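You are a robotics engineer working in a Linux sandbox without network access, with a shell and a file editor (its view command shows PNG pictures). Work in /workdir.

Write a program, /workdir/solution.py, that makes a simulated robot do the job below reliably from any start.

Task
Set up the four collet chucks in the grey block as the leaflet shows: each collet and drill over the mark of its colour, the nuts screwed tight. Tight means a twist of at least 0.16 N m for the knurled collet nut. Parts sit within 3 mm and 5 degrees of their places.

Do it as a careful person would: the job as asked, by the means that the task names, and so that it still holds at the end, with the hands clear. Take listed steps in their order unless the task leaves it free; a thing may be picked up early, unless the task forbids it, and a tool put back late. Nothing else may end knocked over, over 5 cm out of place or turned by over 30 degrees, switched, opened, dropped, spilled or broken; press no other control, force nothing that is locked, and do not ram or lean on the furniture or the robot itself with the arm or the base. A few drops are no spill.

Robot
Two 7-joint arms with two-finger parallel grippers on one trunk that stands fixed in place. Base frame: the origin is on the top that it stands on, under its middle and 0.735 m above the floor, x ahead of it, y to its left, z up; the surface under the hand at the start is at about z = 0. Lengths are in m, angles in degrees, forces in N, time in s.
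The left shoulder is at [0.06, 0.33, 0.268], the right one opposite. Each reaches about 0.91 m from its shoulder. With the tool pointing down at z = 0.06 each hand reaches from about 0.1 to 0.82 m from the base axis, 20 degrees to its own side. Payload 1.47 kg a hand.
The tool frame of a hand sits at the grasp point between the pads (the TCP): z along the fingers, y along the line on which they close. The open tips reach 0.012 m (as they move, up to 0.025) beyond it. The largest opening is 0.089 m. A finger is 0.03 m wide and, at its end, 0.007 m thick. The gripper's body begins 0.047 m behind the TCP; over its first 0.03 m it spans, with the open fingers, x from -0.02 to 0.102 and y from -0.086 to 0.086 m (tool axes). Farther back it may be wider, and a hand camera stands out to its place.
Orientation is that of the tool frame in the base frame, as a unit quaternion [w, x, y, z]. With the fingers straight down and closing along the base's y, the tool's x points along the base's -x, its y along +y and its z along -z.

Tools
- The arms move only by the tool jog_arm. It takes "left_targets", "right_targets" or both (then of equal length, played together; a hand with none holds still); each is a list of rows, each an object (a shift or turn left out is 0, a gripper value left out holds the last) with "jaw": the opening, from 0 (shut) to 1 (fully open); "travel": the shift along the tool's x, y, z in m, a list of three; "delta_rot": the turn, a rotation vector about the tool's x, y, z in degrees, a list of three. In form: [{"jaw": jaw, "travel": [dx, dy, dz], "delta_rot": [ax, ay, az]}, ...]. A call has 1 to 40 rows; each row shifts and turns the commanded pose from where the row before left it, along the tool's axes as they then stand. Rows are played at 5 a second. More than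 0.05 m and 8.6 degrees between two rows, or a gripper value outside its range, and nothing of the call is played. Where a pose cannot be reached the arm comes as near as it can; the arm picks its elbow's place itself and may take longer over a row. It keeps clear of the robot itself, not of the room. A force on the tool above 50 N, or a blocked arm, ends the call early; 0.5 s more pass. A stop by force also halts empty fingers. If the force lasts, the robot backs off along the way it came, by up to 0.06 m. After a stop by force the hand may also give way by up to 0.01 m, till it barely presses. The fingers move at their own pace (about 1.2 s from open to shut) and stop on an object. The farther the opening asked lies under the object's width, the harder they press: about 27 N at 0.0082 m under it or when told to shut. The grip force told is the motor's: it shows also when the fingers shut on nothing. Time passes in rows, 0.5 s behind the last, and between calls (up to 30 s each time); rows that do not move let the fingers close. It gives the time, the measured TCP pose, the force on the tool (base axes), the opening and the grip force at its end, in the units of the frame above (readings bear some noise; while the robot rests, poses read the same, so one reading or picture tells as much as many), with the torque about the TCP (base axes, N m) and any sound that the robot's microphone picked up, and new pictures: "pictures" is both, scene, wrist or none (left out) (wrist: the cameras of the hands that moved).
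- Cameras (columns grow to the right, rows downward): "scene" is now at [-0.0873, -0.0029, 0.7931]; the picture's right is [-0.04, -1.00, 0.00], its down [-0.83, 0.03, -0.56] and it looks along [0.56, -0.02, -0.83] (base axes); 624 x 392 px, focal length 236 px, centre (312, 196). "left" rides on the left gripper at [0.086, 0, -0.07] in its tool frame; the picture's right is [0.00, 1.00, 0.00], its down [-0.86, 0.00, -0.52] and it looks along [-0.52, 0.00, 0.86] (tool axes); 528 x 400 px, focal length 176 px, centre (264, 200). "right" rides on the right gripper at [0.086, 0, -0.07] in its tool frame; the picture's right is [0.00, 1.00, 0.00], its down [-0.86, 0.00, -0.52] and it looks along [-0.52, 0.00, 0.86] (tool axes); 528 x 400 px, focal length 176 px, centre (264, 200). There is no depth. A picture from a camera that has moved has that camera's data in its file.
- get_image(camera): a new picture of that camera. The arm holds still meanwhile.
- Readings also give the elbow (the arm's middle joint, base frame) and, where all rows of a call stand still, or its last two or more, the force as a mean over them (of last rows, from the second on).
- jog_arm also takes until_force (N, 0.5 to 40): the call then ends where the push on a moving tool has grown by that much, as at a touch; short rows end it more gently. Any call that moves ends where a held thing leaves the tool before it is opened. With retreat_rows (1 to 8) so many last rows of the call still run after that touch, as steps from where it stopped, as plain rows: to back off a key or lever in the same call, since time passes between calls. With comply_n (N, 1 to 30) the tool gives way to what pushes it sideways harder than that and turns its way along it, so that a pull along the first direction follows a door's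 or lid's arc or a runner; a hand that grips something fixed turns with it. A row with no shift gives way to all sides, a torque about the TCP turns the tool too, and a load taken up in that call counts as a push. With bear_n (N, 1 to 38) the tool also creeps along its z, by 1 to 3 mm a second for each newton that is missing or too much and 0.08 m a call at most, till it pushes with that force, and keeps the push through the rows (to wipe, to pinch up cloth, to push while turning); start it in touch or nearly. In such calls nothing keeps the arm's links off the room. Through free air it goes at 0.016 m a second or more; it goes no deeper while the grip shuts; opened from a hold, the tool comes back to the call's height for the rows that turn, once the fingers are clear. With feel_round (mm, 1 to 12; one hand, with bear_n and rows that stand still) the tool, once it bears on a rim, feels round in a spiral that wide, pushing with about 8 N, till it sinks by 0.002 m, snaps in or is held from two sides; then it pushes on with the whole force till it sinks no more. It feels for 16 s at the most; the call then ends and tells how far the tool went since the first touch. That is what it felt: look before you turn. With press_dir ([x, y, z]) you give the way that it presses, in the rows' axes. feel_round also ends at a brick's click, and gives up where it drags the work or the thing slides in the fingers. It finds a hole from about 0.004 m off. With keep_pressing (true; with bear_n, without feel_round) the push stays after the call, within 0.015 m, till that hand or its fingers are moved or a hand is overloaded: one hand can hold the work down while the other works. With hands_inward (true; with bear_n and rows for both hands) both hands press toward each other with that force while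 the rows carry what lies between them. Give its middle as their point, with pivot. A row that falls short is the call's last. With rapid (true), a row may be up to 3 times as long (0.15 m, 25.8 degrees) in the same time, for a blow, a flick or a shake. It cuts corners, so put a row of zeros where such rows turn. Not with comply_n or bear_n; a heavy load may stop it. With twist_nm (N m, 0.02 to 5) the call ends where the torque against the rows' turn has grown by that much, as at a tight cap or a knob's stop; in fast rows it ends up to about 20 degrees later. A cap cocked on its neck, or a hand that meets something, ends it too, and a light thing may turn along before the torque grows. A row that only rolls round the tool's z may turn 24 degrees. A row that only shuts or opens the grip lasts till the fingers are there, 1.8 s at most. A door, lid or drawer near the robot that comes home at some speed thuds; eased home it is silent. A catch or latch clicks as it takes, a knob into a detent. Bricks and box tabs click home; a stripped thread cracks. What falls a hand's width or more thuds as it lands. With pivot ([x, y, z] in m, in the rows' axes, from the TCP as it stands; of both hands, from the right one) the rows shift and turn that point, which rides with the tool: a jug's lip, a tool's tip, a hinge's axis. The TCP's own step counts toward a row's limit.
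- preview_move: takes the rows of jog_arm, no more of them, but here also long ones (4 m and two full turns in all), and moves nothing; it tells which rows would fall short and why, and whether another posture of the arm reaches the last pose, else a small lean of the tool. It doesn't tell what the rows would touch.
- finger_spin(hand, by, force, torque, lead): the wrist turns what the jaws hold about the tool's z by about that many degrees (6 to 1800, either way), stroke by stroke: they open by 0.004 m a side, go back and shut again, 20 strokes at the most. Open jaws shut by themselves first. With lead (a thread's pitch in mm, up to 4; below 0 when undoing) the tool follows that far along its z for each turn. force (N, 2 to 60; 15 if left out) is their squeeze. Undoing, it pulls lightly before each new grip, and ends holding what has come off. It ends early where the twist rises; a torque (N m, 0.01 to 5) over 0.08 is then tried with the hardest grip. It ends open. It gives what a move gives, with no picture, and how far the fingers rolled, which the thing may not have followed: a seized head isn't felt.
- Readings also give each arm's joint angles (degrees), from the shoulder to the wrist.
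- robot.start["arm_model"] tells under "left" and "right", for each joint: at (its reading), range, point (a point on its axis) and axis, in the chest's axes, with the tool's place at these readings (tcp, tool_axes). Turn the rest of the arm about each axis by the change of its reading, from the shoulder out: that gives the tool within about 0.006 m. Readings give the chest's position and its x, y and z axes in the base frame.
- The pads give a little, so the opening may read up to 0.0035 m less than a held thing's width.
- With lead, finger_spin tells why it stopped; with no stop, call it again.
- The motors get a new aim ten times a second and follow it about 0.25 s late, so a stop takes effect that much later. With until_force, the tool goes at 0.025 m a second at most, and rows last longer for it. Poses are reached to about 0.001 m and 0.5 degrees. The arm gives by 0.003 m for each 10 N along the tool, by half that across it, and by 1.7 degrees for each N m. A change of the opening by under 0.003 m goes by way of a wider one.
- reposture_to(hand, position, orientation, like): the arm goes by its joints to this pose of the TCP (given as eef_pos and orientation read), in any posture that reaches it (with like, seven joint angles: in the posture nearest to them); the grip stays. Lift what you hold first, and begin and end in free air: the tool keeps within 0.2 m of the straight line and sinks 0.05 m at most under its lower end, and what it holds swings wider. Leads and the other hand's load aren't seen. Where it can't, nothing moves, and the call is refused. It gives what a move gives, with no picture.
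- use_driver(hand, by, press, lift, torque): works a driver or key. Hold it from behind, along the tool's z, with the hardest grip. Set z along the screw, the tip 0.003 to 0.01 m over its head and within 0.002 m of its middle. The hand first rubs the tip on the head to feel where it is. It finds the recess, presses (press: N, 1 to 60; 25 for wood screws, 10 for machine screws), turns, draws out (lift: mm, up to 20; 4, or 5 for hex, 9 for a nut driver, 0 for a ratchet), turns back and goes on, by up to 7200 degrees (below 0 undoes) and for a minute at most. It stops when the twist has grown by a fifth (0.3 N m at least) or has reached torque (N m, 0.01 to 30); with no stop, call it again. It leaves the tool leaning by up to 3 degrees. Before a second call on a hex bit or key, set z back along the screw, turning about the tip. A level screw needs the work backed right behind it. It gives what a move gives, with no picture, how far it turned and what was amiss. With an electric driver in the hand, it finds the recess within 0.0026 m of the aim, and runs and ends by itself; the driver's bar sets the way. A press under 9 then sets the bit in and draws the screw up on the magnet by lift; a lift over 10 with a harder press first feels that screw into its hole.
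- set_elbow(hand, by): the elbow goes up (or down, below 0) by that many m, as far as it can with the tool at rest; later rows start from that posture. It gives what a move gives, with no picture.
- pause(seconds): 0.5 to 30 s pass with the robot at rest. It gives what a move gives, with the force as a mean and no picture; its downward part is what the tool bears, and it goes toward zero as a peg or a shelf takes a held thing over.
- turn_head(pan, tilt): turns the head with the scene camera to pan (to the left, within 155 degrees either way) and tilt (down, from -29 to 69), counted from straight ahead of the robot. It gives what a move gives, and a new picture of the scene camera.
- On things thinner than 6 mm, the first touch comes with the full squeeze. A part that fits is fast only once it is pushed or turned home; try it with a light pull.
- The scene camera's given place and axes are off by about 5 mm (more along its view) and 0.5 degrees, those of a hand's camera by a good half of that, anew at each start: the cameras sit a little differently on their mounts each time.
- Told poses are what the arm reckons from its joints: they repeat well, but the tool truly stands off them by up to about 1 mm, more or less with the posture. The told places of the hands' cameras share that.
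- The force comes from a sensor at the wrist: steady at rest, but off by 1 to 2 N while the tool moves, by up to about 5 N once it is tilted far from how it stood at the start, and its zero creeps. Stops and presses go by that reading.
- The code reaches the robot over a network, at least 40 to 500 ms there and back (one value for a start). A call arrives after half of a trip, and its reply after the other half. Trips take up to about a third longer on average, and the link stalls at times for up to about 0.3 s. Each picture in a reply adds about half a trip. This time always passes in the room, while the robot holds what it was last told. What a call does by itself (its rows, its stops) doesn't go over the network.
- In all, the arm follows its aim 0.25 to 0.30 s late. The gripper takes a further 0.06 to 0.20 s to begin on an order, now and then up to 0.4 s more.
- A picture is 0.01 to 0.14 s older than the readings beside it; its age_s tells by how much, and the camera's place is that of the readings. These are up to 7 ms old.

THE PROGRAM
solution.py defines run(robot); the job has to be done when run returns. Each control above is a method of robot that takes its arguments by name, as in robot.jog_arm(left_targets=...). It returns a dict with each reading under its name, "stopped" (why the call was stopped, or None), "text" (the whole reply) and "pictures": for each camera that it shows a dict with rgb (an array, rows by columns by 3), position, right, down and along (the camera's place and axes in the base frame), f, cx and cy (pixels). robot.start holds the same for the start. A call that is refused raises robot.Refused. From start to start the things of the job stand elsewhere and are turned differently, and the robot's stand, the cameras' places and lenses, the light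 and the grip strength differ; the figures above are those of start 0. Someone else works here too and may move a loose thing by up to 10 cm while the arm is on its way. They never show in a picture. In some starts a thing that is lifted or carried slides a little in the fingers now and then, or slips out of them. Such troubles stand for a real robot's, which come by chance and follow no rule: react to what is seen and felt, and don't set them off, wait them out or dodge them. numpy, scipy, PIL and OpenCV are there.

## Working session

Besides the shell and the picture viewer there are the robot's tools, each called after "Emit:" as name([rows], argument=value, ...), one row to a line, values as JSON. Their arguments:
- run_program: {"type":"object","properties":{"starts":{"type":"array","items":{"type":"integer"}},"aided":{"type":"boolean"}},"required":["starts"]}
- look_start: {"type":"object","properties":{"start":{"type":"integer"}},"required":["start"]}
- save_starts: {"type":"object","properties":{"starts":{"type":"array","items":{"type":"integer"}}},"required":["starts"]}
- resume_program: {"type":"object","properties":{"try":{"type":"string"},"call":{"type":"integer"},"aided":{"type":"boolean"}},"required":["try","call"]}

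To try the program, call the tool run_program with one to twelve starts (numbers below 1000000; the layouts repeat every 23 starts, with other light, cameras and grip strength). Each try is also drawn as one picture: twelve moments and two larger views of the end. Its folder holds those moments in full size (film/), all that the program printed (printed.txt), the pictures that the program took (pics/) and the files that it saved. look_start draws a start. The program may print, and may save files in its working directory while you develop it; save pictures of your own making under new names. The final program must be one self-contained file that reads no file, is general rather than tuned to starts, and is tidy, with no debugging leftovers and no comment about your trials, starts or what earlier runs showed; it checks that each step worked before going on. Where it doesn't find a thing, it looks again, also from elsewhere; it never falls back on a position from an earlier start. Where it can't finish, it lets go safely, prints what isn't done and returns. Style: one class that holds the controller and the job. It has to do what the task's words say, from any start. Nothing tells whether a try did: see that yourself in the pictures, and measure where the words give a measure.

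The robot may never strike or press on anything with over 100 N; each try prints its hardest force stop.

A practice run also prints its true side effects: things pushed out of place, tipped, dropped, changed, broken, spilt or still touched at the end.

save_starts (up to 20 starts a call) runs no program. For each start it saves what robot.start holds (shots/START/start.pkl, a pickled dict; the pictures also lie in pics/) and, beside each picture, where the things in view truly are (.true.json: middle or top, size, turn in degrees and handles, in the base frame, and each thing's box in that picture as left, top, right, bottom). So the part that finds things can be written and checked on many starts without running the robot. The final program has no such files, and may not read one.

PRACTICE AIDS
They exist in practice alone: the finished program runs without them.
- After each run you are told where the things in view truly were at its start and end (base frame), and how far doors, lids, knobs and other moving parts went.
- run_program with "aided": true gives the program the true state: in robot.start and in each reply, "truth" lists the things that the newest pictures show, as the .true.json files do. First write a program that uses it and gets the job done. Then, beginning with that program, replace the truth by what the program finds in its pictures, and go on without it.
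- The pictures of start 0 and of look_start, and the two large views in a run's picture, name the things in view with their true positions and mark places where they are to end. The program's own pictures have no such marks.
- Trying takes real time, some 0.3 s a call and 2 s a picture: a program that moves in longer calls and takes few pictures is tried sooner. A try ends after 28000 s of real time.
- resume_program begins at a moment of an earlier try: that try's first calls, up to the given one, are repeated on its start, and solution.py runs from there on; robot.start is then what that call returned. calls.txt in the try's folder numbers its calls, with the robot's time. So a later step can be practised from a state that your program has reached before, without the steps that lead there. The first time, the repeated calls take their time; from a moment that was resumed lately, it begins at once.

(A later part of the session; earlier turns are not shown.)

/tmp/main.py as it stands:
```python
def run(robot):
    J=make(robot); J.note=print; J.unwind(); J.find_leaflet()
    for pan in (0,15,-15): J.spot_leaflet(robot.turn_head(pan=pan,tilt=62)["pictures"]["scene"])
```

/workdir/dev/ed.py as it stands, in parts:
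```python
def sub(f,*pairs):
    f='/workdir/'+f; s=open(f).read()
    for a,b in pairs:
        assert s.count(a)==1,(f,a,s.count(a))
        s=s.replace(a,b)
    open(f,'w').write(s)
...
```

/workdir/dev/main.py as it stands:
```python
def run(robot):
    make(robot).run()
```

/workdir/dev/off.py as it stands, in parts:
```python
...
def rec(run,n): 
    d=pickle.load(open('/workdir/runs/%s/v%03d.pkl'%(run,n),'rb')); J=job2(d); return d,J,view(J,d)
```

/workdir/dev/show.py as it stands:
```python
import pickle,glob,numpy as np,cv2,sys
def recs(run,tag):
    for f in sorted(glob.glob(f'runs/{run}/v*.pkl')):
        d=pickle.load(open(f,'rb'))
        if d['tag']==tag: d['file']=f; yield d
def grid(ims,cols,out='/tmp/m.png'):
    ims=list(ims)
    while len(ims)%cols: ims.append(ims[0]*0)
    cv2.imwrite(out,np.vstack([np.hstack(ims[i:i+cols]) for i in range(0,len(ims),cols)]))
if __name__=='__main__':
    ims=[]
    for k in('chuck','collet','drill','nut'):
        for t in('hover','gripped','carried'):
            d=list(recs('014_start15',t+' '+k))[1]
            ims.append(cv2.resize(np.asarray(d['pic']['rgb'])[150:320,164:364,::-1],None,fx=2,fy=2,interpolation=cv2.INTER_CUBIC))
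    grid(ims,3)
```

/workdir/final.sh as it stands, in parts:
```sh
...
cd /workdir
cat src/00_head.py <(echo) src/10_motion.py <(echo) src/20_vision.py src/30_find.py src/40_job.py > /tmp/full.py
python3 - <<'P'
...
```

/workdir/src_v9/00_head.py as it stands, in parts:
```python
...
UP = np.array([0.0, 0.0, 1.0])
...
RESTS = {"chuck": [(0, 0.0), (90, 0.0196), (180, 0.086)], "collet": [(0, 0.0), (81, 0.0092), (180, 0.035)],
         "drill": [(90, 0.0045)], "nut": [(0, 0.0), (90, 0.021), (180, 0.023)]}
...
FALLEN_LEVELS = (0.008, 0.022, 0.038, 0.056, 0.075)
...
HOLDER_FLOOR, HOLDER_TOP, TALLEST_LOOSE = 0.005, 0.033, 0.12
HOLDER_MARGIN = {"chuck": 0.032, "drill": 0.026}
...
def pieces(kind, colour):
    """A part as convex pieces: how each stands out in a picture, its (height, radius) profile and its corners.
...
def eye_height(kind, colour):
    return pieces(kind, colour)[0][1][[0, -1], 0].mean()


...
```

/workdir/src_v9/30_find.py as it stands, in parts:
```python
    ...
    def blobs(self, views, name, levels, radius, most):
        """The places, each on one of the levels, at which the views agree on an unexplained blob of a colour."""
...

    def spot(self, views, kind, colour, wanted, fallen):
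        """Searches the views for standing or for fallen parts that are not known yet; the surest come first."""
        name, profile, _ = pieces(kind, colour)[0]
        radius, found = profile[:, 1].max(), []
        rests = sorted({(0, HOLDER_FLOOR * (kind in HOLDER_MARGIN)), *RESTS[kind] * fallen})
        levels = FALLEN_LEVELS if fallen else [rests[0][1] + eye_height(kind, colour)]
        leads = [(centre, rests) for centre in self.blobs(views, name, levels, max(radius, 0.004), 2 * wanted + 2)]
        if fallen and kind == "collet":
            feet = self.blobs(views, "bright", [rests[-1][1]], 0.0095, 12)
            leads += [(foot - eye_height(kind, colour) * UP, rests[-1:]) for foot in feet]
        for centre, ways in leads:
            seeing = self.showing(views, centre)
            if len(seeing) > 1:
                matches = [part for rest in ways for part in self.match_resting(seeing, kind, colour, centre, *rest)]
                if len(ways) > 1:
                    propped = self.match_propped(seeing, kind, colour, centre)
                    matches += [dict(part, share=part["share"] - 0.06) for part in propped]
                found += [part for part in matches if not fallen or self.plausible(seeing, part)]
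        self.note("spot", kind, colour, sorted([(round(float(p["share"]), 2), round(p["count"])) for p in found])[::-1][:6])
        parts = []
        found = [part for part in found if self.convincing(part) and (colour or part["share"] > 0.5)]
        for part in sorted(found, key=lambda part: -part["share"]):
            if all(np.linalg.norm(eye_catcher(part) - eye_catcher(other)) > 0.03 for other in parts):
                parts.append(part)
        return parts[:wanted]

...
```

```bash
cd /workdir && sed -n 38,240p src/40_job.py
```

```text
    def standing_grasps(self, hand, part):
        """The ways to take a standing part, best first."""
        kind = part["kind"]
        turn = wrapped(self.block[2] + 90 - heading_of(part["axes"][:, 0]), 180) if kind == "chuck" else 0.0
        best_yaw = 180 - 10 * SIDE[hand] - turn / 2

        def in_view(pose):
            eye = pose[:3] + tool_axes(*pose[3:]) @ (CAMERA - TIP)
            return self.clearance(np.linspace(eye_catcher(part), eye, 40)[7:], [part]) > 0.004

        poses = [self.grasp_at(hand, part, GRIP_HEIGHT[kind], yaw, lean)
                 for yaw in range(0, 360, 10) for lean in LEANS[kind]]
        return sorted(filter(in_view, poses), key=lambda pose: self.awkwardness(hand, pose, best_yaw) - 4 * pose[4])

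    def fallen_grasps(self, hand, part, detour_count):
        """The ways to take a fallen part that need a given number of detours, best first."""
        kind, axis, poses = part["kind"], part["axes"][:, 2], []
        yaws = range(0, 360, 15) if on_end(part) else [heading_of(axis), heading_of(-axis)]
        for yaw, lean in itertools.product(yaws, range(-39, MOST_LEAN, 3)):
            slant = slant_of(axis @ tool_axes(yaw, lean))
            if max(detours(kind, slant + error) for error in (-2, 2)) == detour_count:
                poses += [self.grasp_at(hand, part, height, yaw, lean) for height in grip_heights(part, slant)]
        if kind == "collet" and not on_end(part):
            # Pads that only reach its taper squeeze a collet out.
            poses = [pose for pose in poses if (pose[:3] - eye_catcher(part)) @ tool_axes(*pose[3:])[:, 2] > 0.004]
        return sorted(poses, key=lambda pose: abs(pose[4]) + 0.1 * abs(pose[3] - 180) + self.strain(hand, pose))

    def choose_grasp(self, hand, part, detour_counts=(0, 1, 2), without=None, **room):
        """The most direct grasp that has not failed and that there is room for, also if another part were gone."""
        def untried(pose):
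            return all(np.abs(wrapped(pose[3:] - failed[3:], 180)).max() > 24 for failed in part["failed grasps"])

        for count in [0] if upright(part) else detour_counts:
            poses = self.standing_grasps(hand, part) if upright(part) else self.fallen_grasps(hand, part, count)
            poses = [pose for pose in poses if self.may_work_at(hand, pose) and untried(pose)]
            for gap in sorted({OPENING[part["kind"]], *(least_opening(part, pose) for pose in poses)}, reverse=True):
                fitting = [pose for pose in poses if least_opening(part, pose) <= gap]
                pose = self.best_pose(hand, fitting, gap, spare=[part, without], **room)
                if pose is not None:
                    return pose
        return None

    def opening_at(self, pose, part):
        """The usual opening for a part if there is room for it, else the least."""
        usual = OPENING[part["kind"]]
        return usual if self.room(pose, self.hand_points(usual), [part]) > 0.0015 else least_opening(part, pose)

    def choose_hand(self, part, colour, without=None):
        """The hand that can best take a part to the station of a colour, or None."""
        hands = self.handiest([part["foot"][:2], self.station(colour)], LEANS[part["kind"]][0])
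        return next((hand for count, hand in itertools.product(range(1 if upright(part) else 3), hands)
                     if self.choose_grasp(hand, part, [count], without) is not None), None)

    def come_round(self, hand, part):
        """Brings the open fingers round a part, following it if it has been moved a little."""
        for _ in range(4):
            pose = self.choose_grasp(hand, part)
            if pose is None:
                raise RuntimeError("there is no room to take it")
            hover = corners_of(part)[:, 2].max() + 0.018 + HALF_PAD * abs(np.sin(np.radians(pose[4])))
            self.travel(hand, at_height(pose, hover), gap=self.opening_at(pose, part))
            for lowered in (False, True):
                before, view = dict(part), self.look(hand)
                if lowered and self.half_hidden(view, part):
                    return
                if not self.sight([view], part, from_above=not lowered):
                    self.forget(part)
                    raise RuntimeError("it is no longer where it was seen")
                turn = heading_of(part["axes"][:, 2]) - heading_of(before["axes"][:, 2])
                turn = 0.0 if on_end(part) else wrapped(turn)
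                shift = (part["foot"] + about("z", turn) @ (pose[:3] - before["foot"]) - pose[:3])[:2]
                if np.linalg.norm(shift) > 0.004 or abs(turn) > 10 or upright(part) != upright(before):
                    break
                pose = pose + [*shift, 0, turn, 0]
                if np.linalg.norm(shift) > 0.0004 or abs(turn) > 1:
                    self.move(hand, at_height(pose, self.pose[hand][2]))
                if lowered:
                    return
                if self.lower(hand, pose[2], 4, step=0.005) > pose[2] + 0.0035:
                    part["failed grasps"].append(pose)
                    break
            self.move(hand, at_height(self.pose[hand], hover), step=0.015)
        raise RuntimeError("the fingers did not get round it")

    def pick(self, hand, part):
        self.use(hand)
        self.come_round(hand, part)
        narrowest = width_of(part) if upright(part) else min(width_of(part), SHANK_WIDTH)
        if not narrowest - 0.0035 < self.set_gap(hand, 0) < width_of(part) + 0.0035:
            self.set_gap(hand, self.opening_at(self.pose[hand], part))
            self.forget(part)
            raise RuntimeError("the fingers did not close on it")
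        part["stood at"] = self.pose[hand] if upright(part) else None
        self.take_hold(hand, part)
        self.move(hand, raised(self.pose[hand], 0.04), step=0.012)
        if part["kind"] == "chuck" and not upright(part):
            # A chuck is heavy enough to droop between the fingers.
            lifted = raised(self.pose[hand], 0.05)
            self.move(hand, lifted, np.append(lifted[:4], min(lifted[4], 0)), step=0.012)
            self.sight_held(hand, self.look(hand))

    def take_hold(self, hand, part):
        """Records how a part sits between the fingers, which bring its axis into their middle plane."""
        tip, tool = self.measured_pose(hand)[:3], self.measured(hand)[1]
        axes = tool.T @ part["axes"]
        squared = cv2.Rodrigues(np.cross(axes[:, 2], unit(axes[:, 2] * [1, 0, 1])))[0]
        foot = tool.T @ (part["foot"] - tip) * [1, 0, 1]
        part["grip"] = new_part(part["kind"], part["colour"], foot, squared @ axes)
        self.held[hand] = part

    def carried(self, hand, pose=None):
        """A copy of the held part, where it is with the hand as it stands or in a pose."""
        if pose is None:
            tip, tool = self.measured_pose(hand)[:3], self.measured(hand)[1]
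        else:
            tip, tool = np.asarray(pose[:3], float), tool_axes(*pose[3:])
        part = self.held[hand]
        return dict(part, foot=tip + tool @ part["grip"]["foot"], axes=tool @ part["grip"]["axes"])

    def slant(self, hand):
        return slant_of(self.held[hand]["grip"]["axes"][:, 2])

    def still_holds(self, hand):
        return self.held[hand] is not None and self.gap(hand) > 0.4 * width_of(self.held[hand])

    def let_go(self, hand):
        """Opens the fingers and lifts them off the part, which is returned as it was left."""
        part = self.held[hand]
        part.update(self.carried(hand))
        self.set_gap(hand, self.opening_at(self.pose[hand], part))
        self.held[hand] = None
        self.move(hand, raised(self.pose[hand], 0.03), step=0.015)
        return part

    def put_down(self, hand, pose):
        self.travel(hand, raised(pose, 0.08))
        self.lower(hand, min(pose[2] - 0.006, 0.015), 4)
        part = self.let_go(hand)
        if part["stood at"] is None:
            part.update(settled(part))
        self.last_seen = part["foot"][:2]

    def open_space(self, part, shift=0.0):
        """How far a part, if shifted, is from other things; the table's far edge counts as having no space."""
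        corners = corners_of(part) + shift
        return self.clearance(corners, [part]) if corners[:, 0].max() < self.block[0] + WORK_DEPTH else -1.0

    def free_spot(self, hand):
        """The pose that puts the held part on the table where it can be taken better than it is held now."""
        kind = self.held[hand]["kind"]
        spots = [self.block[:2] + [x, SIDE[hand] * y]
                 for x in np.arange(-0.04, 0.17, 0.025) for y in np.arange(-0.09, 0.38, 0.03)]
        spots.sort(key=lambda spot: np.hypot(*(spot - self.pose[hand][:2])))
        for lean, margin in itertools.product(resting_leans(kind, self.slant(hand))[:1], (0.04, 0.02, 0.01)):
            height = -corners_of(self.carried(hand, [0, 0, 0, 0, lean]))[:, 2].min()
            for spot, turn in itertools.product(spots, (0, -80, 80)):
                pose = np.array([*spot, height, self.easy_yaw(hand, spot) + turn, lean])
                part = settled(self.carried(hand, pose))
                if (self.open_space(part) > margin and self.may_work_at(hand, pose)
                        and self.best_pose(hand, [pose], OPENING[kind], least=0.008) is not None):
                    detour_count = int(tilt_of(part) > 170)
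                    grasp = self.choose_grasp(hand, part, [detour_count], enough=margin / 2, least=margin / 2)
                    if grasp is not None and self.strain(hand, grasp) < 2 / margin:
                        return pose
        raise RuntimeError("there is no free spot to put it on")

    def drag(self, part):
        """Rolls or slides a hemmed-in part toward the open under the shut fingertips; returns whether it could."""
        crest, top, points = eye_catcher(part)[:2], prisms_of(part)[0][-1], self.hand_points(0)
        ways = [about("z", heading)[:, 0] for heading in range(0, 360, 15)]
        for way in sorted(ways, key=lambda way: -self.open_space(part, 0.016 * way)):
            rooms = np.array([self.distances(corners_of(part) + far * way, [part]) for far in (0, 0.008, 0.016)])
            if (rooms < np.minimum(rooms[0] - 0.002, 0.001)).any():
                continue
            for ahead, hand, turn in itertools.product((-0.01, 0, 0.01), self.handiest([crest], 0), (0, 180)):
                easy = self.easy_yaw(hand, crest)
                yaw = easy + wrapped(heading_of(way) + turn - easy)
                start, end = (np.array([*(crest + far * way[:2]), top, yaw, 0]) for far in (ahead, 0.028 - ahead))
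                if all(self.may_work_at(hand, pose) and self.reaches(hand, pose)
                       and self.room(pose, points, [part]) > 0.001 for pose in (start, end)):
                    self.use(hand)
                    self.travel(hand, raised(start, 0.02), gap=0.001)
                    self.lower(hand, top - 0.004, 3, step=0.0015)
                    self.move(hand, raised(self.pose[hand], -0.002))
                    self.note("drag", self.pose[hand] * 1000, top * 1000, self.force(hand))
                    self.move(hand, at_height(end, self.pose[hand][2]), step=0.003, until_force=15)
                    self.note("drag", self.pose[hand] * 1000, top * 1000, self.force(hand))
                    self.move(hand, raised(self.pose[hand], 0.04), step=0.012)
                    self.forget(part)
                    return True
        return False

    # ------------------------------------------------------------------ setting a part in

    def holding(self, hand, foot, yaw):
        """The pose that holds the part upright with its foot at a point."""
        lean = self.slant(hand)
        return np.array([*(foot - self.carried(hand, [0, 0, 0, yaw, lean])["foot"]), yaw, lean])

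    def flats_along_rails(self, hand, yaw):
        """The nearest yaw at which the held chuck's flats lie along the rails."""
        chuck = self.carried(hand, self.holding(hand, np.zeros(3), yaw))
```

```bash
cd /workdir && sed -n 153,268p runs/042_start21/log.txt | cut -c1-210 | grep -v -E "sight nut"; python3 -c "
exec(open('dev/off.py').read())
ims=[]
for n in (81,93,94,95,96):
    d,J,v=rec('042_start21',n); print(n); print({k:b for k,b in J.fixtures.items() if 'holder' in k}); print(dict(J.holes))
    ims.append(np.clip(v['rgb'][...,::-1],0,255).astype(np.uint8))
grid(ims[:4],2)
"
```

```text
 354  731.8 DROP drill green [469.95, -23.5, 215.4] [([0.489, -0.024, 0.051], 0)]
 354  731.8 TROUBLE RuntimeError: stopped: the held thing left the tool; the commanded pose is now the measured one ['set_all', 'bring', 'bring', 'bring', 'set_in', 'insert', 'line_up', 'travel', 'move']
 355  736.3 == recovered v081
 373  766.9 blobs band of green [0.13]
 373  766.9 spot drill green [(0.53, 32)]
 373  766.9 stock 0.81 {} []
 373  766.9 == bring drill green v085
 380  780.5 sight drill green [2.8, -0.1, -0.0] 0.66 40.0 0.53 err [2.1, 0.1, 5.0] tilt 0 yaw 69.0
 383  785.8 sight drill green [1.4, 0.3, -0.0] 0.64 71.0 0.72 err [3.5, 0.4, 4.9] tilt 0 yaw 69.0
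 386  791.1 picked drill right [493.0, -24.0, 60.0, 190.0, 0.0] slant -0.11 9.9 [33.2, 18.1, 2.3, 111.5, -1.0, 50.5, 26.1]
 388  794.5 wider [-0.79, -0.0, 0.5, -0.0, -0.0, 0.13] 0.5
 388  794.5 held drill [-0.47, -0.0, -0.01, -0.0, -0.0, -0.17] 0.62
 391  801.1 wider [-0.28, -0.0, -0.44, -0.0, -0.0, -0.11] 0.62
 391  801.1 held drill [-0.28, -0.0, -0.44, -0.0, -0.0, -0.11] 0.62
 391  801.1 lowered drill green [0.0, 0.0] 0 109.83 [0.8, 0.3, 0.7]
 395  805.8 wider [-1.68, -0.0, -0.19, -0.0, -0.0, -0.05] 0.53
 395  805.8 held drill [-3.11, -0.0, -0.0, -0.0, -0.0, 0.04] 0.52
 395  805.8 lowered drill green [2.2, 0.0] 0 106.72 [1.5, 0.3, 0.6]
 398  813.0 lowered drill green [-2.2, 0.0] 0 71.82 [1.1, 0.8, 0.7]
 401  815.9 in_seat drill green [-0.0, -0.1, 0.9] 0.73 55.0 0.94 err [1.0, -0.3, 0.9] tilt 0 yaw 59.0
 401  815.9 == bring drill blue v091
 408  826.4 sight drill blue [-0.5, -0.3, -0.0] 0.69 44.0 0.32 err [-0.1, -0.6, -0.0] tilt 0 yaw 76.0
 411  832.1 sight drill blue [0.1, 0.6, 0.0] 0.76 87.0 0.52 err [0.0, -0.0, 0.0] tilt 0 yaw 76.0
 414  837.3 picked drill left [357.0, 172.0, 60.0, 170.0, 0.0] slant 0.02 12.0 [27.2, -16.7, 0.6, 152.7, 0.5, 44.0, 17.7]
 415  837.3    > jog_arm heard: thud
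 418  843.9 DROP drill blue [470.0, 51.8, 215.6] [([0.507, 0.007, 0.006], 90)]
 418  843.9 TROUBLE RuntimeError: stopped: the held thing left the tool; the commanded pose is now the measured one ['set_all', 'bring', 'bring', 'bring', 'set_in', 'insert', 'line_up', 'travel', 'move']
 419  848.4 == recovered v093
 429  860.5 blobs band of blue [0.16]
 429  860.5 spot drill blue [(0.24, 13)]
 429  860.5 blobs dark [0.46, 0.31, 0.25, 0.24]
 429  860.5 spot nut None []
 429  860.5 blobs band of blue [0.45, 0.15, 0.09, 0.06]
 429  860.5 spot drill blue [(0.27, 39), (0.24, 37), (0.23, 12), (0.21, 11), (0.16, 18), (0.1, 5)]
 429  860.5 stock 16.4 {('nut', None): 1, ('drill', 'blue'): 1} []
 433  882.7 leaflet 11.039999961853027 [139.0, 38.0, 265.0] 1.6
 448  910.3 blobs band of blue [0.1]
 448  910.3 spot drill blue [(0.14, 8)]
 448  910.3 blobs dark [0.46, 0.29, 0.26, 0.25]
 448  910.3 spot nut None [(0.27, 21)]
 448  910.3 blobs band of blue [0.46, 0.13, 0.1, 0.06]
 448  910.3 spot drill blue [(0.19, 34), (0.19, 25), (0.18, 24), (0.17, 30), (0.16, 10), (0.09, 5)]
 448  910.3 stock 26.59 {('nut', None): 1, ('drill', 'blue'): 1} []
 468  970.6 blobs band of blue [0.08]
 468  970.6 spot drill blue [(0.12, 7)]
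 468  970.6 blobs dark [0.46, 0.28, 0.24, 0.24]
 468  970.6 spot nut None [(0.24, 22), (0.21, 17)]
 468  970.6 blobs band of blue [0.45, 0.1, 0.06, 0.05]
 468  970.6 spot drill blue [(0.19, 34), (0.17, 30), (0.16, 10), (0.14, 8), (0.07, 4)]
 468  970.6 stock 24.09 {('nut', None): 1, ('drill', 'blue'): 1} []
 486 1022.7 blobs band of blue [0.08]
 486 1022.7 spot drill blue [(0.12, 7)]
 486 1022.7 blobs dark [0.46, 0.24, 0.24, 0.23]
 486 1022.7 spot nut None [(0.12, 6), (0.1, 6)]
 486 1022.7 blobs band of blue [0.45, 0.09, 0.07, 0.05]
 486 1022.7 spot drill blue [(0.19, 34), (0.18, 27), (0.17, 30), (0.16, 10), (0.15, 30), (0.1, 8)]
 486 1022.7 stock 25.14 {('nut', None): 1, ('drill', 'blue'): 1} []
 503 1075.6 blobs band of blue [0.08]
 503 1075.6 spot drill blue [(0.12, 7)]
 503 1075.6 blobs dark [0.46, 0.27, 0.24, 0.23]
 503 1075.6 spot nut None [(0.29, 24), (0.26, 22), (0.12, 6), (0.1, 6)]
 503 1075.6 blobs band of blue [0.45, 0.09, 0.06, 0.05]
 503 1075.6 spot drill blue [(0.19, 34), (0.18, 27), (0.17, 30), (0.16, 10), (0.15, 30), (0.1, 8)]
 503 1075.6 stock 34.64 {('nut', None): 1, ('drill', 'blue'): 1} []
 516 1126.2 blobs band of blue [0.08]
 516 1126.2 spot drill blue [(0.12, 7)]
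 516 1126.2 blobs dark [0.46, 0.3, 0.24, 0.23]
 516 1126.2 spot nut None [(0.33, 10), (0.31, 14), (0.29, 24), (0.28, 14), (0.26, 22)]
 516 1126.2 blobs band of blue [0.45, 0.09, 0.06, 0.05]
 516 1126.2 spot drill blue [(0.19, 34), (0.18, 27), (0.17, 30), (0.16, 10), (0.15, 30), (0.1, 8)]
 516 1126.2 stock 32.77 {('nut', None): 1, ('drill', 'blue'): 1} []
 516 1126.2 TROUBLE RuntimeError: it was not found ['set_all', 'search']
81
{'chuck holder': (array([ 0.47, -0.33]), 76.95055389404297, array([0.07, 0.07]), 0, 0.033), 'drill holder': (array([0.35, 0.15]), 75.68724060058594, array([0.08, 0.03]), 0, 0.033)}
{'nut': [], 'chuck': [array([ 0.52, -0.3 ]), array([ 0.44, -0.28]), array([ 0.42, -0.37]), array([ 0.5 , -0.38])], 'collet': [], 'drill': [array([0.35, 0.14]), array([0.37, 0.21]), array([0.34, 0.1 ]), array([0.36, 0.17])]}
93
{'chuck holder': (array([ 0.47, -0.33]), 76.95055389404297, array([0.07, 0.07]), 0, 0.033), 'drill holder': (array([0.43, 0.09]), 50.72798538208008, array([0.08, 0.15]), 0, 0.033)}
{'nut': [], 'chuck': [array([ 0.52, -0.3 ]), array([ 0.44, -0.28]), array([ 0.42, -0.37]), array([ 0.5 , -0.38])], 'collet': [], 'drill': [array([0.35, 0.14]), array([0.37, 0.21]), array([0.34, 0.1 ]), array([0.36, 0.17]), array([ 0.49, -0.02])]}
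94
{'chuck holder': (array([ 0.47, -0.33]), 76.95055389404297, array([0.07, 0.07]), 0, 0.033), 'drill holder': (array([0.43, 0.09]), 50.72798538208008, array([0.08, 0.15]), 0, 0.033)}
{'nut': [], 'chuck': [array([ 0.52, -0.3 ]), array([ 0.44, -0.28]), array([ 0.42, -0.37]), array([ 0.5 , -0.38])], 'collet': [], 'drill': [array([0.35, 0.14]), array([0.37, 0.21]), array([0.34, 0.1 ]), array([0.36, 0.17]), array([ 0.49, -0.02])]}
95
{'chuck holder': (array([ 0.47, -0.33]), 76.95055389404297, array([0.07, 0.07]), 0, 0.033), 'drill holder': (array([0.43, 0.09]), 50.72798538208008, array([0.08, 0.15]), 0, 0.033)}
{'nut': [], 'chuck': [array([ 0.52, -0.3 ]), array([ 0.44, -0.28]), array([ 0.42, -0.37]), array([ 0.5 , -0.38])], 'collet': [], 'drill': [array([0.35, 0.14]), array([0.37, 0.21]), array([0.34, 0.1 ]), array([0.36, 0.17]), array([ 0.49, -0.02])]}
96
{'chuck holder': (array([ 0.47, -0.33]), 76.95055389404297, array([0.07, 0.07]), 0, 0.033), 'drill holder': (array([0.43, 0.09]), 50.72798538208008, array([0.08, 0.15]), 0, 0.033)}
{'nut': [], 'chuck': [array([ 0.52, -0.3 ]), array([ 0.44, -0.28]), array([ 0.42, -0.37]), array([ 0.5 , -0.38])], 'collet': [], 'drill': [array([0.35, 0.14]), array([0.37, 0.21]), array([0.34, 0.1 ]), array([0.36, 0.17]), array([ 0.49, -0.02])]}
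```

View /tmp/m.png

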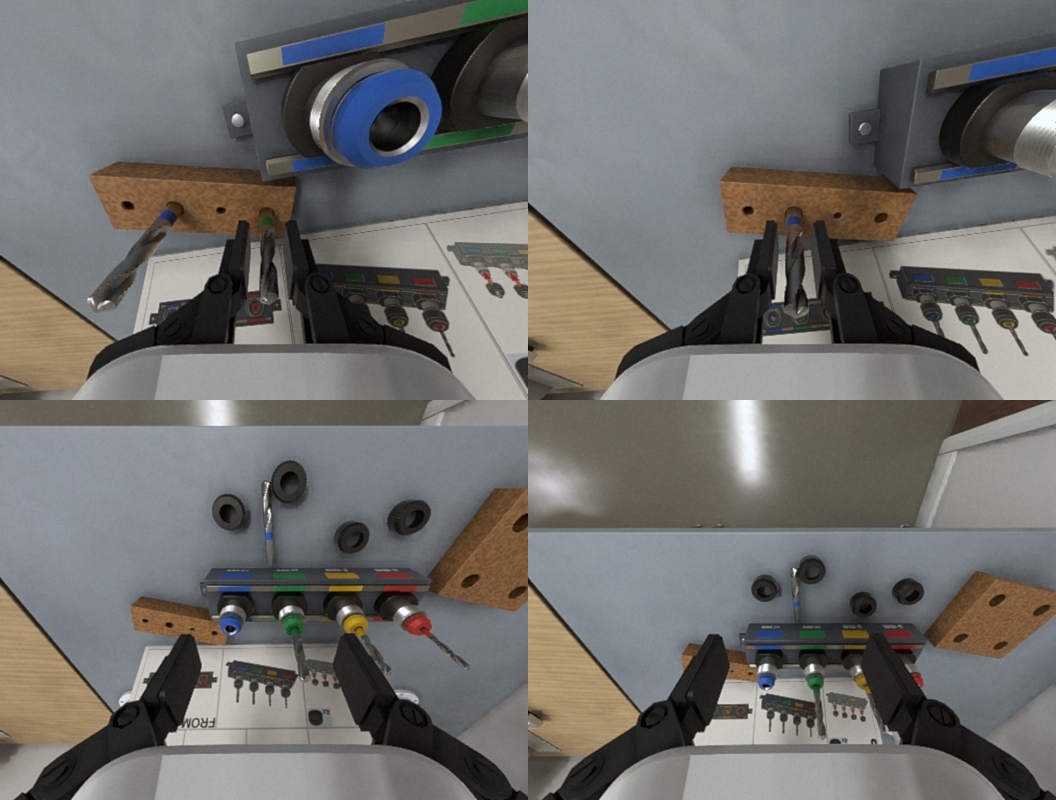

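```bash
cd /workdir && python3 - <<'EOF'
exec(open('dev/ed.py').read())
sub('src/30_find.py',
('''    def spot(self, views, kind, colour, wanted, fallen):
        """Searches the views for standing or for fallen parts that are not known yet; the surest come first."""
        name, profile, _ = pieces(kind, colour)[0]
        radius, found = profile[:, 1].max(), []
        rests = sorted({(0, HOLDER_FLOOR * (kind in HOLDER_MARGIN)), *RESTS[kind] * fallen})
        levels = FALLEN_LEVELS if fallen else [rests[0][1] + eye_height(kind, colour)]
        leads = [(centre, rests) for centre in self.blobs(views, name, levels, max(radius, 0.004), 2 * wanted + 2)]
        if fallen and kind == "collet":
            feet = self.blobs(views, "bright", [rests[-1][1]], 0.0095, 12)
            leads += [(foot - eye_height(kind, colour) * UP, rests[-1:]) for foot in feet]
''','''    def standing_height(self, kind, place=None):
        """The height at which a part stands: on its holder's floor, unless all its holes are known to be elsewhere."""
        holes = self.holes[kind]
        elsewhere = place is not None and len(holes) >= 4 and np.linalg.norm(holes - place[:2], axis=1).min() > 0.045
        return HOLDER_FLOOR * (kind in HOLDER_MARGIN and not elsewhere)

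    def spot(self, views, kind, colour, wanted, fallen):
        """Searches the views for standing or for fallen parts that are not known yet; the surest come first."""
        name, profile, _ = pieces(kind, colour)[0]
        radius, found = profile[:, 1].max(), []
        levels = FALLEN_LEVELS if fallen else [self.standing_height(kind) + eye_height(kind, colour)]
        leads = [(centre, sorted({(0, self.standing_height(kind, centre)), *RESTS[kind] * fallen}))
                 for centre in self.blobs(views, name, levels, max(radius, 0.004), 2 * wanted + 2)]
        if fallen and kind == "collet":
            on_its_head = RESTS[kind][-1]
            feet = self.blobs(views, "bright", [on_its_head[1]], 0.0095, 12)
            leads += [(foot - eye_height(kind, colour) * UP, [on_its_head]) for foot in feet]
'''))
EOF
cat dev/m_drop.py; cat dev/snaps.py; cat build.sh final.sh
```

```text
import io,contextlib
class Drop(Dev):
    fuse=None
    def pick(self,hand,part):
        if not hasattr(self,'rng'): self.rng=np.random.default_rng(SEED+int(abs(sum(self.robot.start['left_joint angles'])*100+self.robot.start['pictures']['left']['f']*1000))); self.done=set()
        self.fuse=None
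        if upright(part) and part['kind']==self.task[0] and self.task not in self.done:
            self.done.add(self.task)
            if self.rng.random()<CHANCE[part['kind']] and sum(self.missing().values())+sum(not upright(p) for p in self.parts)<2: self.fuse=int(self.rng.integers(3,28))
        super().pick(hand,part)
    def bring(self,kind,colour):
        self.task=(kind,colour); super().bring(kind,colour)
    def jog(self,hand,rows,**o):
        if self.fuse and self.held[hand] and not o and 'travel' in rows[0]:
            if self.fuse<=len(rows):
                k=self.fuse; self.fuse=None; p=self.held[hand]
                rows=[dict(r) for r in rows[:k+1]]; rows[max(k-2,0)]['jaw']=(width_of(p)+0.003)/FULL_GAP
                super().jog(hand,rows); self.set_gap(hand,0)
                self.robot.pause(seconds=1.5); self.robot.get_image(camera='scene')
                T=[t for t in self.robot.truth if t['name'].split()[-1]==p['kind'] and CN.get(t['name'].split()[0])==p['colour']]
                self.note('DROP',p['kind'],p['colour'],self.measured_pose(hand)[:3]*1000,[(t['centre'],t['tilt']) for t in T if p['colour'] or t['tilt']>3])
                return 'stopped: the held thing left the tool; the commanded pose is now the measured one'
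            self.fuse-=len(rows)
        return super().jog(hand,rows,**o)
    def tighten_all(self): pass
def run(robot):
    j=make(robot,Drop)
    with contextlib.redirect_stdout(io.StringIO()) as o: j.run()
    print([l for l in o.getvalue().split('\n') if l.startswith('Stopped')],[(k,c) for k in KINDS for c in COLOURS if not j.placed(k,c)])
SEED=2; CHANCE=dict(chuck=.3,collet=.3,drill=.35,nut=.3)
"""usage: snaps.py main.py run:call:code ..."""
import sys
print('SNAPS={')
for a in sys.argv[1:]:
    run,n,code=a.split(':',2); n=int(n)
    t=[float(l.split()[1]) for l in open('/workdir/runs/%s/calls.txt'%run) if l.split()[0]==str(n)][0]
    print('%r:(%r,%r),'%(t,open('/workdir/runs/%s/s%04d.pkl'%(run,n),'rb').read(),code))
print('''}
def run(robot):
    blob,code=SNAPS[min(SNAPS,key=lambda t:abs(t-robot.start['time_s']))]
    J=make(robot); d=pickle.loads(blob); J.__dict__.update(d)
    def until(kind,colour,n=5):
        for i in range(n):
            if J.placed(kind,colour): break
            try:
                if i or not J.loose(kind,colour): J.search(kind,colour)
                J.bring(kind,colour)
            except J.mishaps as e:
                print(e); J.recover()
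        print('placed',bool(J.placed(kind,colour)))
    exec(code)
''')
#!/bin/bash
cd /workdir
cat src/00_head.py <(echo) src/10_motion.py <(echo) src/20_vision.py src/30_find.py src/40_job.py dev/wrap.py ${1:-dev/main.py} > solution.py
python3 -c "import solution"; python3 -m pyflakes solution.py 2>/dev/null
#!/bin/bash
cd /workdir
cat src/00_head.py <(echo) src/10_motion.py <(echo) src/20_vision.py src/30_find.py src/40_job.py > /tmp/full.py
python3 - <<'P'
import re
s=open('/tmp/full.py').read()
s=s.replace('    def note(self, *things):\n        pass\n\n','')
s=re.sub(r'^ *self\.note\(.*\n','',s,flags=re.M)
s=s.rstrip('\n')+'\n\n\ndef run(robot):\n    ChuckSetter(robot).run()\n'
open('/workdir/solution.py','w').write(s)
P
python3 -c "import solution"; grep -n "note" solution.py; wc -l solution.py
```

```bash
cd /workdir && python3 dev/snaps.py "042_start21:355:until('drill','green',3); print(J.fixtures['drill holder'])" "042_start13:658:until('drill','blue',3); print(J.fixtures['drill holder'])" "042_start21:419:J.holes['drill']=J.holes['drill'][:4]; J.add_found('drill',[]); until('drill','blue',4); print(J.missing())" > /tmp/main.py; ./build.sh /tmp/main.py
```

```text
(no output)
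```

Emit:
resume_program(try="042_start21", call=355, aided=true)

```text
start 21: the program ran to its end; ended at 808 s after 38 calls; force stops 0; side effects: none; picture: runs/044_start21/film.png
truly, at the start (base frame, m): collet chuck middle [0.497, -0.383, 0.048], turned 147.0 degrees; six millimetre collet middle [0.519, 0.137, 0.018], turned 111.0 degrees; six millimetre drill middle [0.348, 0.135, 0.05], turned 76.0 degrees; collet chuck middle [0.516, -0.301, 0.048], turned 97.0 degrees; eight millimetre collet middle [0.383, 0.306, 0.018], turned 93.0 degrees; eight millimetre drill middle [0.366, 0.209, 0.053], turned 76.0 degrees; collet chuck middle [0.419, -0.365, 0.048], turned 177.0 degrees; ten millimetre collet middle [0.443, 0.263, 0.018], turned 92.0 degrees; ten millimetre drill middle [0.338, 0.098, 0.056], turned 76.0 degrees; collet chuck middle [0.438, -0.283, 0.048], turned 42.0 degrees; twelve millimetre collet middle [0.503, 0.205, 0.018], turned 73.0 degrees; twelve millimetre drill middle [0.357, 0.172, 0.059], turned 76.0 degrees; knurled collet nut middle [0.508, -0.179, 0.012], turned 3.0 degrees; knurled collet nut middle [0.494, -0.108, 0.012], turned 0.0 degrees; knurled collet nut middle [0.556, -0.016, 0.012], turned -1.0 degrees; knurled collet nut middle [0.524, 0.056, 0.012], turned 28.0 degrees
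truly, at the end (base frame, m): collet chuck middle [0.41, -0.173, 0.049], turned 89.0 degrees; six millimetre collet middle [0.41, -0.173, 0.088], turned 121.0 degrees; six millimetre drill middle [0.41, -0.173, 0.115], turned 36.0 degrees; collet chuck middle [0.41, -0.022, 0.049], turned 90.0 degrees; eight millimetre collet middle [0.41, -0.098, 0.088], turned 106.0 degrees; eight millimetre drill middle [0.41, -0.097, 0.118], turned 136.0 degrees; collet chuck middle [0.41, -0.098, 0.049], turned -89.0 degrees; ten millimetre collet middle [0.41, -0.023, 0.088], turned 105.0 degrees; ten millimetre drill middle [0.41, -0.023, 0.121], turned 59.0 degrees; collet chuck middle [0.41, 0.053, 0.049], turned 90.0 degrees; twelve millimetre collet middle [0.41, 0.053, 0.088], turned 81.0 degrees; twelve millimetre drill middle [0.357, 0.172, 0.059], turned 76.0 degrees; knurled collet nut middle [0.518, -0.176, 0.012], turned 5.0 degrees; knurled collet nut middle [0.494, -0.108, 0.012], turned 0.0 degrees; knurled collet nut middle [0.556, -0.016, 0.012], turned -1.0 degrees; knurled collet nut middle [0.524, 0.056, 0.012], turned 28.0 degrees
placed True
(array([0.35243222, 0.15357007]), 75.68724060058594, array([0.08274681, 0.02630597]), 0, 0.033)
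```

Emit:
resume_program(try="042_start13", call=658, aided=true)

```text
start 13: the program ran to its end; ended at 1330 s after 26 calls; force stops 0; side effects: none; picture: runs/045_start13/film.png
truly, at the start (base frame, m): collet chuck middle [0.453, -0.356, 0.048], turned 137.0 degrees; six millimetre collet middle [0.502, 0.326, 0.018], turned 60.0 degrees; six millimetre drill middle [0.373, 0.29, 0.05], turned 86.0 degrees; collet chuck middle [0.486, -0.279, 0.048], turned 87.0 degrees; eight millimetre collet middle [0.503, 0.276, 0.018], turned 115.0 degrees; eight millimetre drill middle [0.379, 0.365, 0.053], turned 86.0 degrees; collet chuck middle [0.38, -0.324, 0.048], turned 167.0 degrees; ten millimetre collet middle [0.448, 0.438, 0.018], turned 118.0 degrees; ten millimetre drill middle [0.371, 0.252, 0.056], turned 86.0 degrees; collet chuck middle [0.413, -0.247, 0.048], turned 32.0 degrees; twelve millimetre collet middle [0.442, 0.272, 0.018], turned 77.0 degrees; twelve millimetre drill middle [0.376, 0.328, 0.059], turned 86.0 degrees; knurled collet nut middle [0.505, -0.064, 0.012], turned -16.0 degrees; knurled collet nut middle [0.54, 0.006, 0.012], turned -34.0 degrees; knurled collet nut middle [0.471, 0.036, 0.012], turned -7.0 degrees; knurled collet nut middle [0.53, 0.214, 0.012], turned -23.0 degrees
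truly, at the end (base frame, m): collet chuck middle [0.41, -0.073, 0.049], turned 89.0 degrees; six millimetre collet middle [0.41, -0.073, 0.088], turned 107.0 degrees; six millimetre drill middle [0.409, -0.073, 0.115], turned 145.0 degrees; collet chuck middle [0.41, 0.152, 0.049], turned -89.0 degrees; eight millimetre collet middle [0.41, 0.002, 0.088], turned 123.0 degrees; eight millimetre drill middle [0.41, 0.002, 0.118], turned 136.0 degrees; collet chuck middle [0.41, 0.003, 0.049], turned 90.0 degrees; ten millimetre collet middle [0.41, 0.077, 0.088], turned 125.0 degrees; ten millimetre drill middle [0.409, 0.077, 0.121], turned 96.0 degrees; collet chuck middle [0.41, 0.077, 0.049], turned -89.0 degrees; twelve millimetre collet middle [0.41, 0.152, 0.088], turned 87.0 degrees; twelve millimetre drill middle [0.409, 0.152, 0.124], turned 132.0 degrees; knurled collet nut middle [0.505, -0.064, 0.012], turned -16.0 degrees; knurled collet nut middle [0.54, -0.016, 0.012], turned -54.0 degrees; knurled collet nut middle [0.467, 0.028, 0.012], turned -19.0 degrees; knurled collet nut middle [0.53, 0.217, 0.012], turned -22.0 degrees
placed True
(array([0.37518747, 0.30839685]), 85.5301513671875, array([0.08296571, 0.02607951]), 0, 0.033)
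```

Emit:
resume_program(try="042_start21", call=419, aided=true)

```text
start 21: the program ran to its end; ended at 972 s after 60 calls; force stops 0; side effects: none; picture: runs/046_start21/film.png
truly, at the start (base frame, m): collet chuck middle [0.497, -0.383, 0.048], turned 147.0 degrees; six millimetre collet middle [0.519, 0.137, 0.018], turned 111.0 degrees; six millimetre drill middle [0.348, 0.135, 0.05], turned 76.0 degrees; collet chuck middle [0.516, -0.301, 0.048], turned 97.0 degrees; eight millimetre collet middle [0.383, 0.306, 0.018], turned 93.0 degrees; eight millimetre drill middle [0.366, 0.209, 0.053], turned 76.0 degrees; collet chuck middle [0.419, -0.365, 0.048], turned 177.0 degrees; ten millimetre collet middle [0.443, 0.263, 0.018], turned 92.0 degrees; ten millimetre drill middle [0.338, 0.098, 0.056], turned 76.0 degrees; collet chuck middle [0.438, -0.283, 0.048], turned 42.0 degrees; twelve millimetre collet middle [0.503, 0.205, 0.018], turned 73.0 degrees; twelve millimetre drill middle [0.357, 0.172, 0.059], turned 76.0 degrees; knurled collet nut middle [0.508, -0.179, 0.012], turned 3.0 degrees; knurled collet nut middle [0.494, -0.108, 0.012], turned 0.0 degrees; knurled collet nut middle [0.556, -0.016, 0.012], turned -1.0 degrees; knurled collet nut middle [0.524, 0.056, 0.012], turned 28.0 degrees
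truly, at the end (base frame, m): collet chuck middle [0.41, -0.173, 0.049], turned 89.0 degrees; six millimetre collet middle [0.41, -0.173, 0.088], turned 121.0 degrees; six millimetre drill middle [0.41, -0.173, 0.115], turned 36.0 degrees; collet chuck middle [0.41, -0.023, 0.049], turned 90.0 degrees; eight millimetre collet middle [0.41, -0.098, 0.088], turned 106.0 degrees; eight millimetre drill middle [0.41, -0.097, 0.118], turned 136.0 degrees; collet chuck middle [0.41, -0.098, 0.049], turned -89.0 degrees; ten millimetre collet middle [0.409, -0.023, 0.088], turned 105.0 degrees; ten millimetre drill middle [0.409, -0.023, 0.121], turned 59.0 degrees; collet chuck middle [0.41, 0.053, 0.049], turned 90.0 degrees; twelve millimetre collet middle [0.41, 0.053, 0.088], turned 81.0 degrees; twelve millimetre drill middle [0.41, 0.053, 0.124], turned -65.0 degrees; knurled collet nut middle [0.518, -0.176, 0.012], turned 5.0 degrees; knurled collet nut middle [0.494, -0.108, 0.012], turned 0.0 degrees; knurled collet nut middle [0.556, -0.017, 0.012], turned -1.0 degrees; knurled collet nut middle [0.525, 0.057, 0.012], turned 28.0 degrees
placed True
{}
```

```bash
cd /workdir && sed -i 's/^SEED=2;/SEED=3;/' dev/m_drop.py && ./build.sh dev/m_drop.py
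```

```text
(no output)
```

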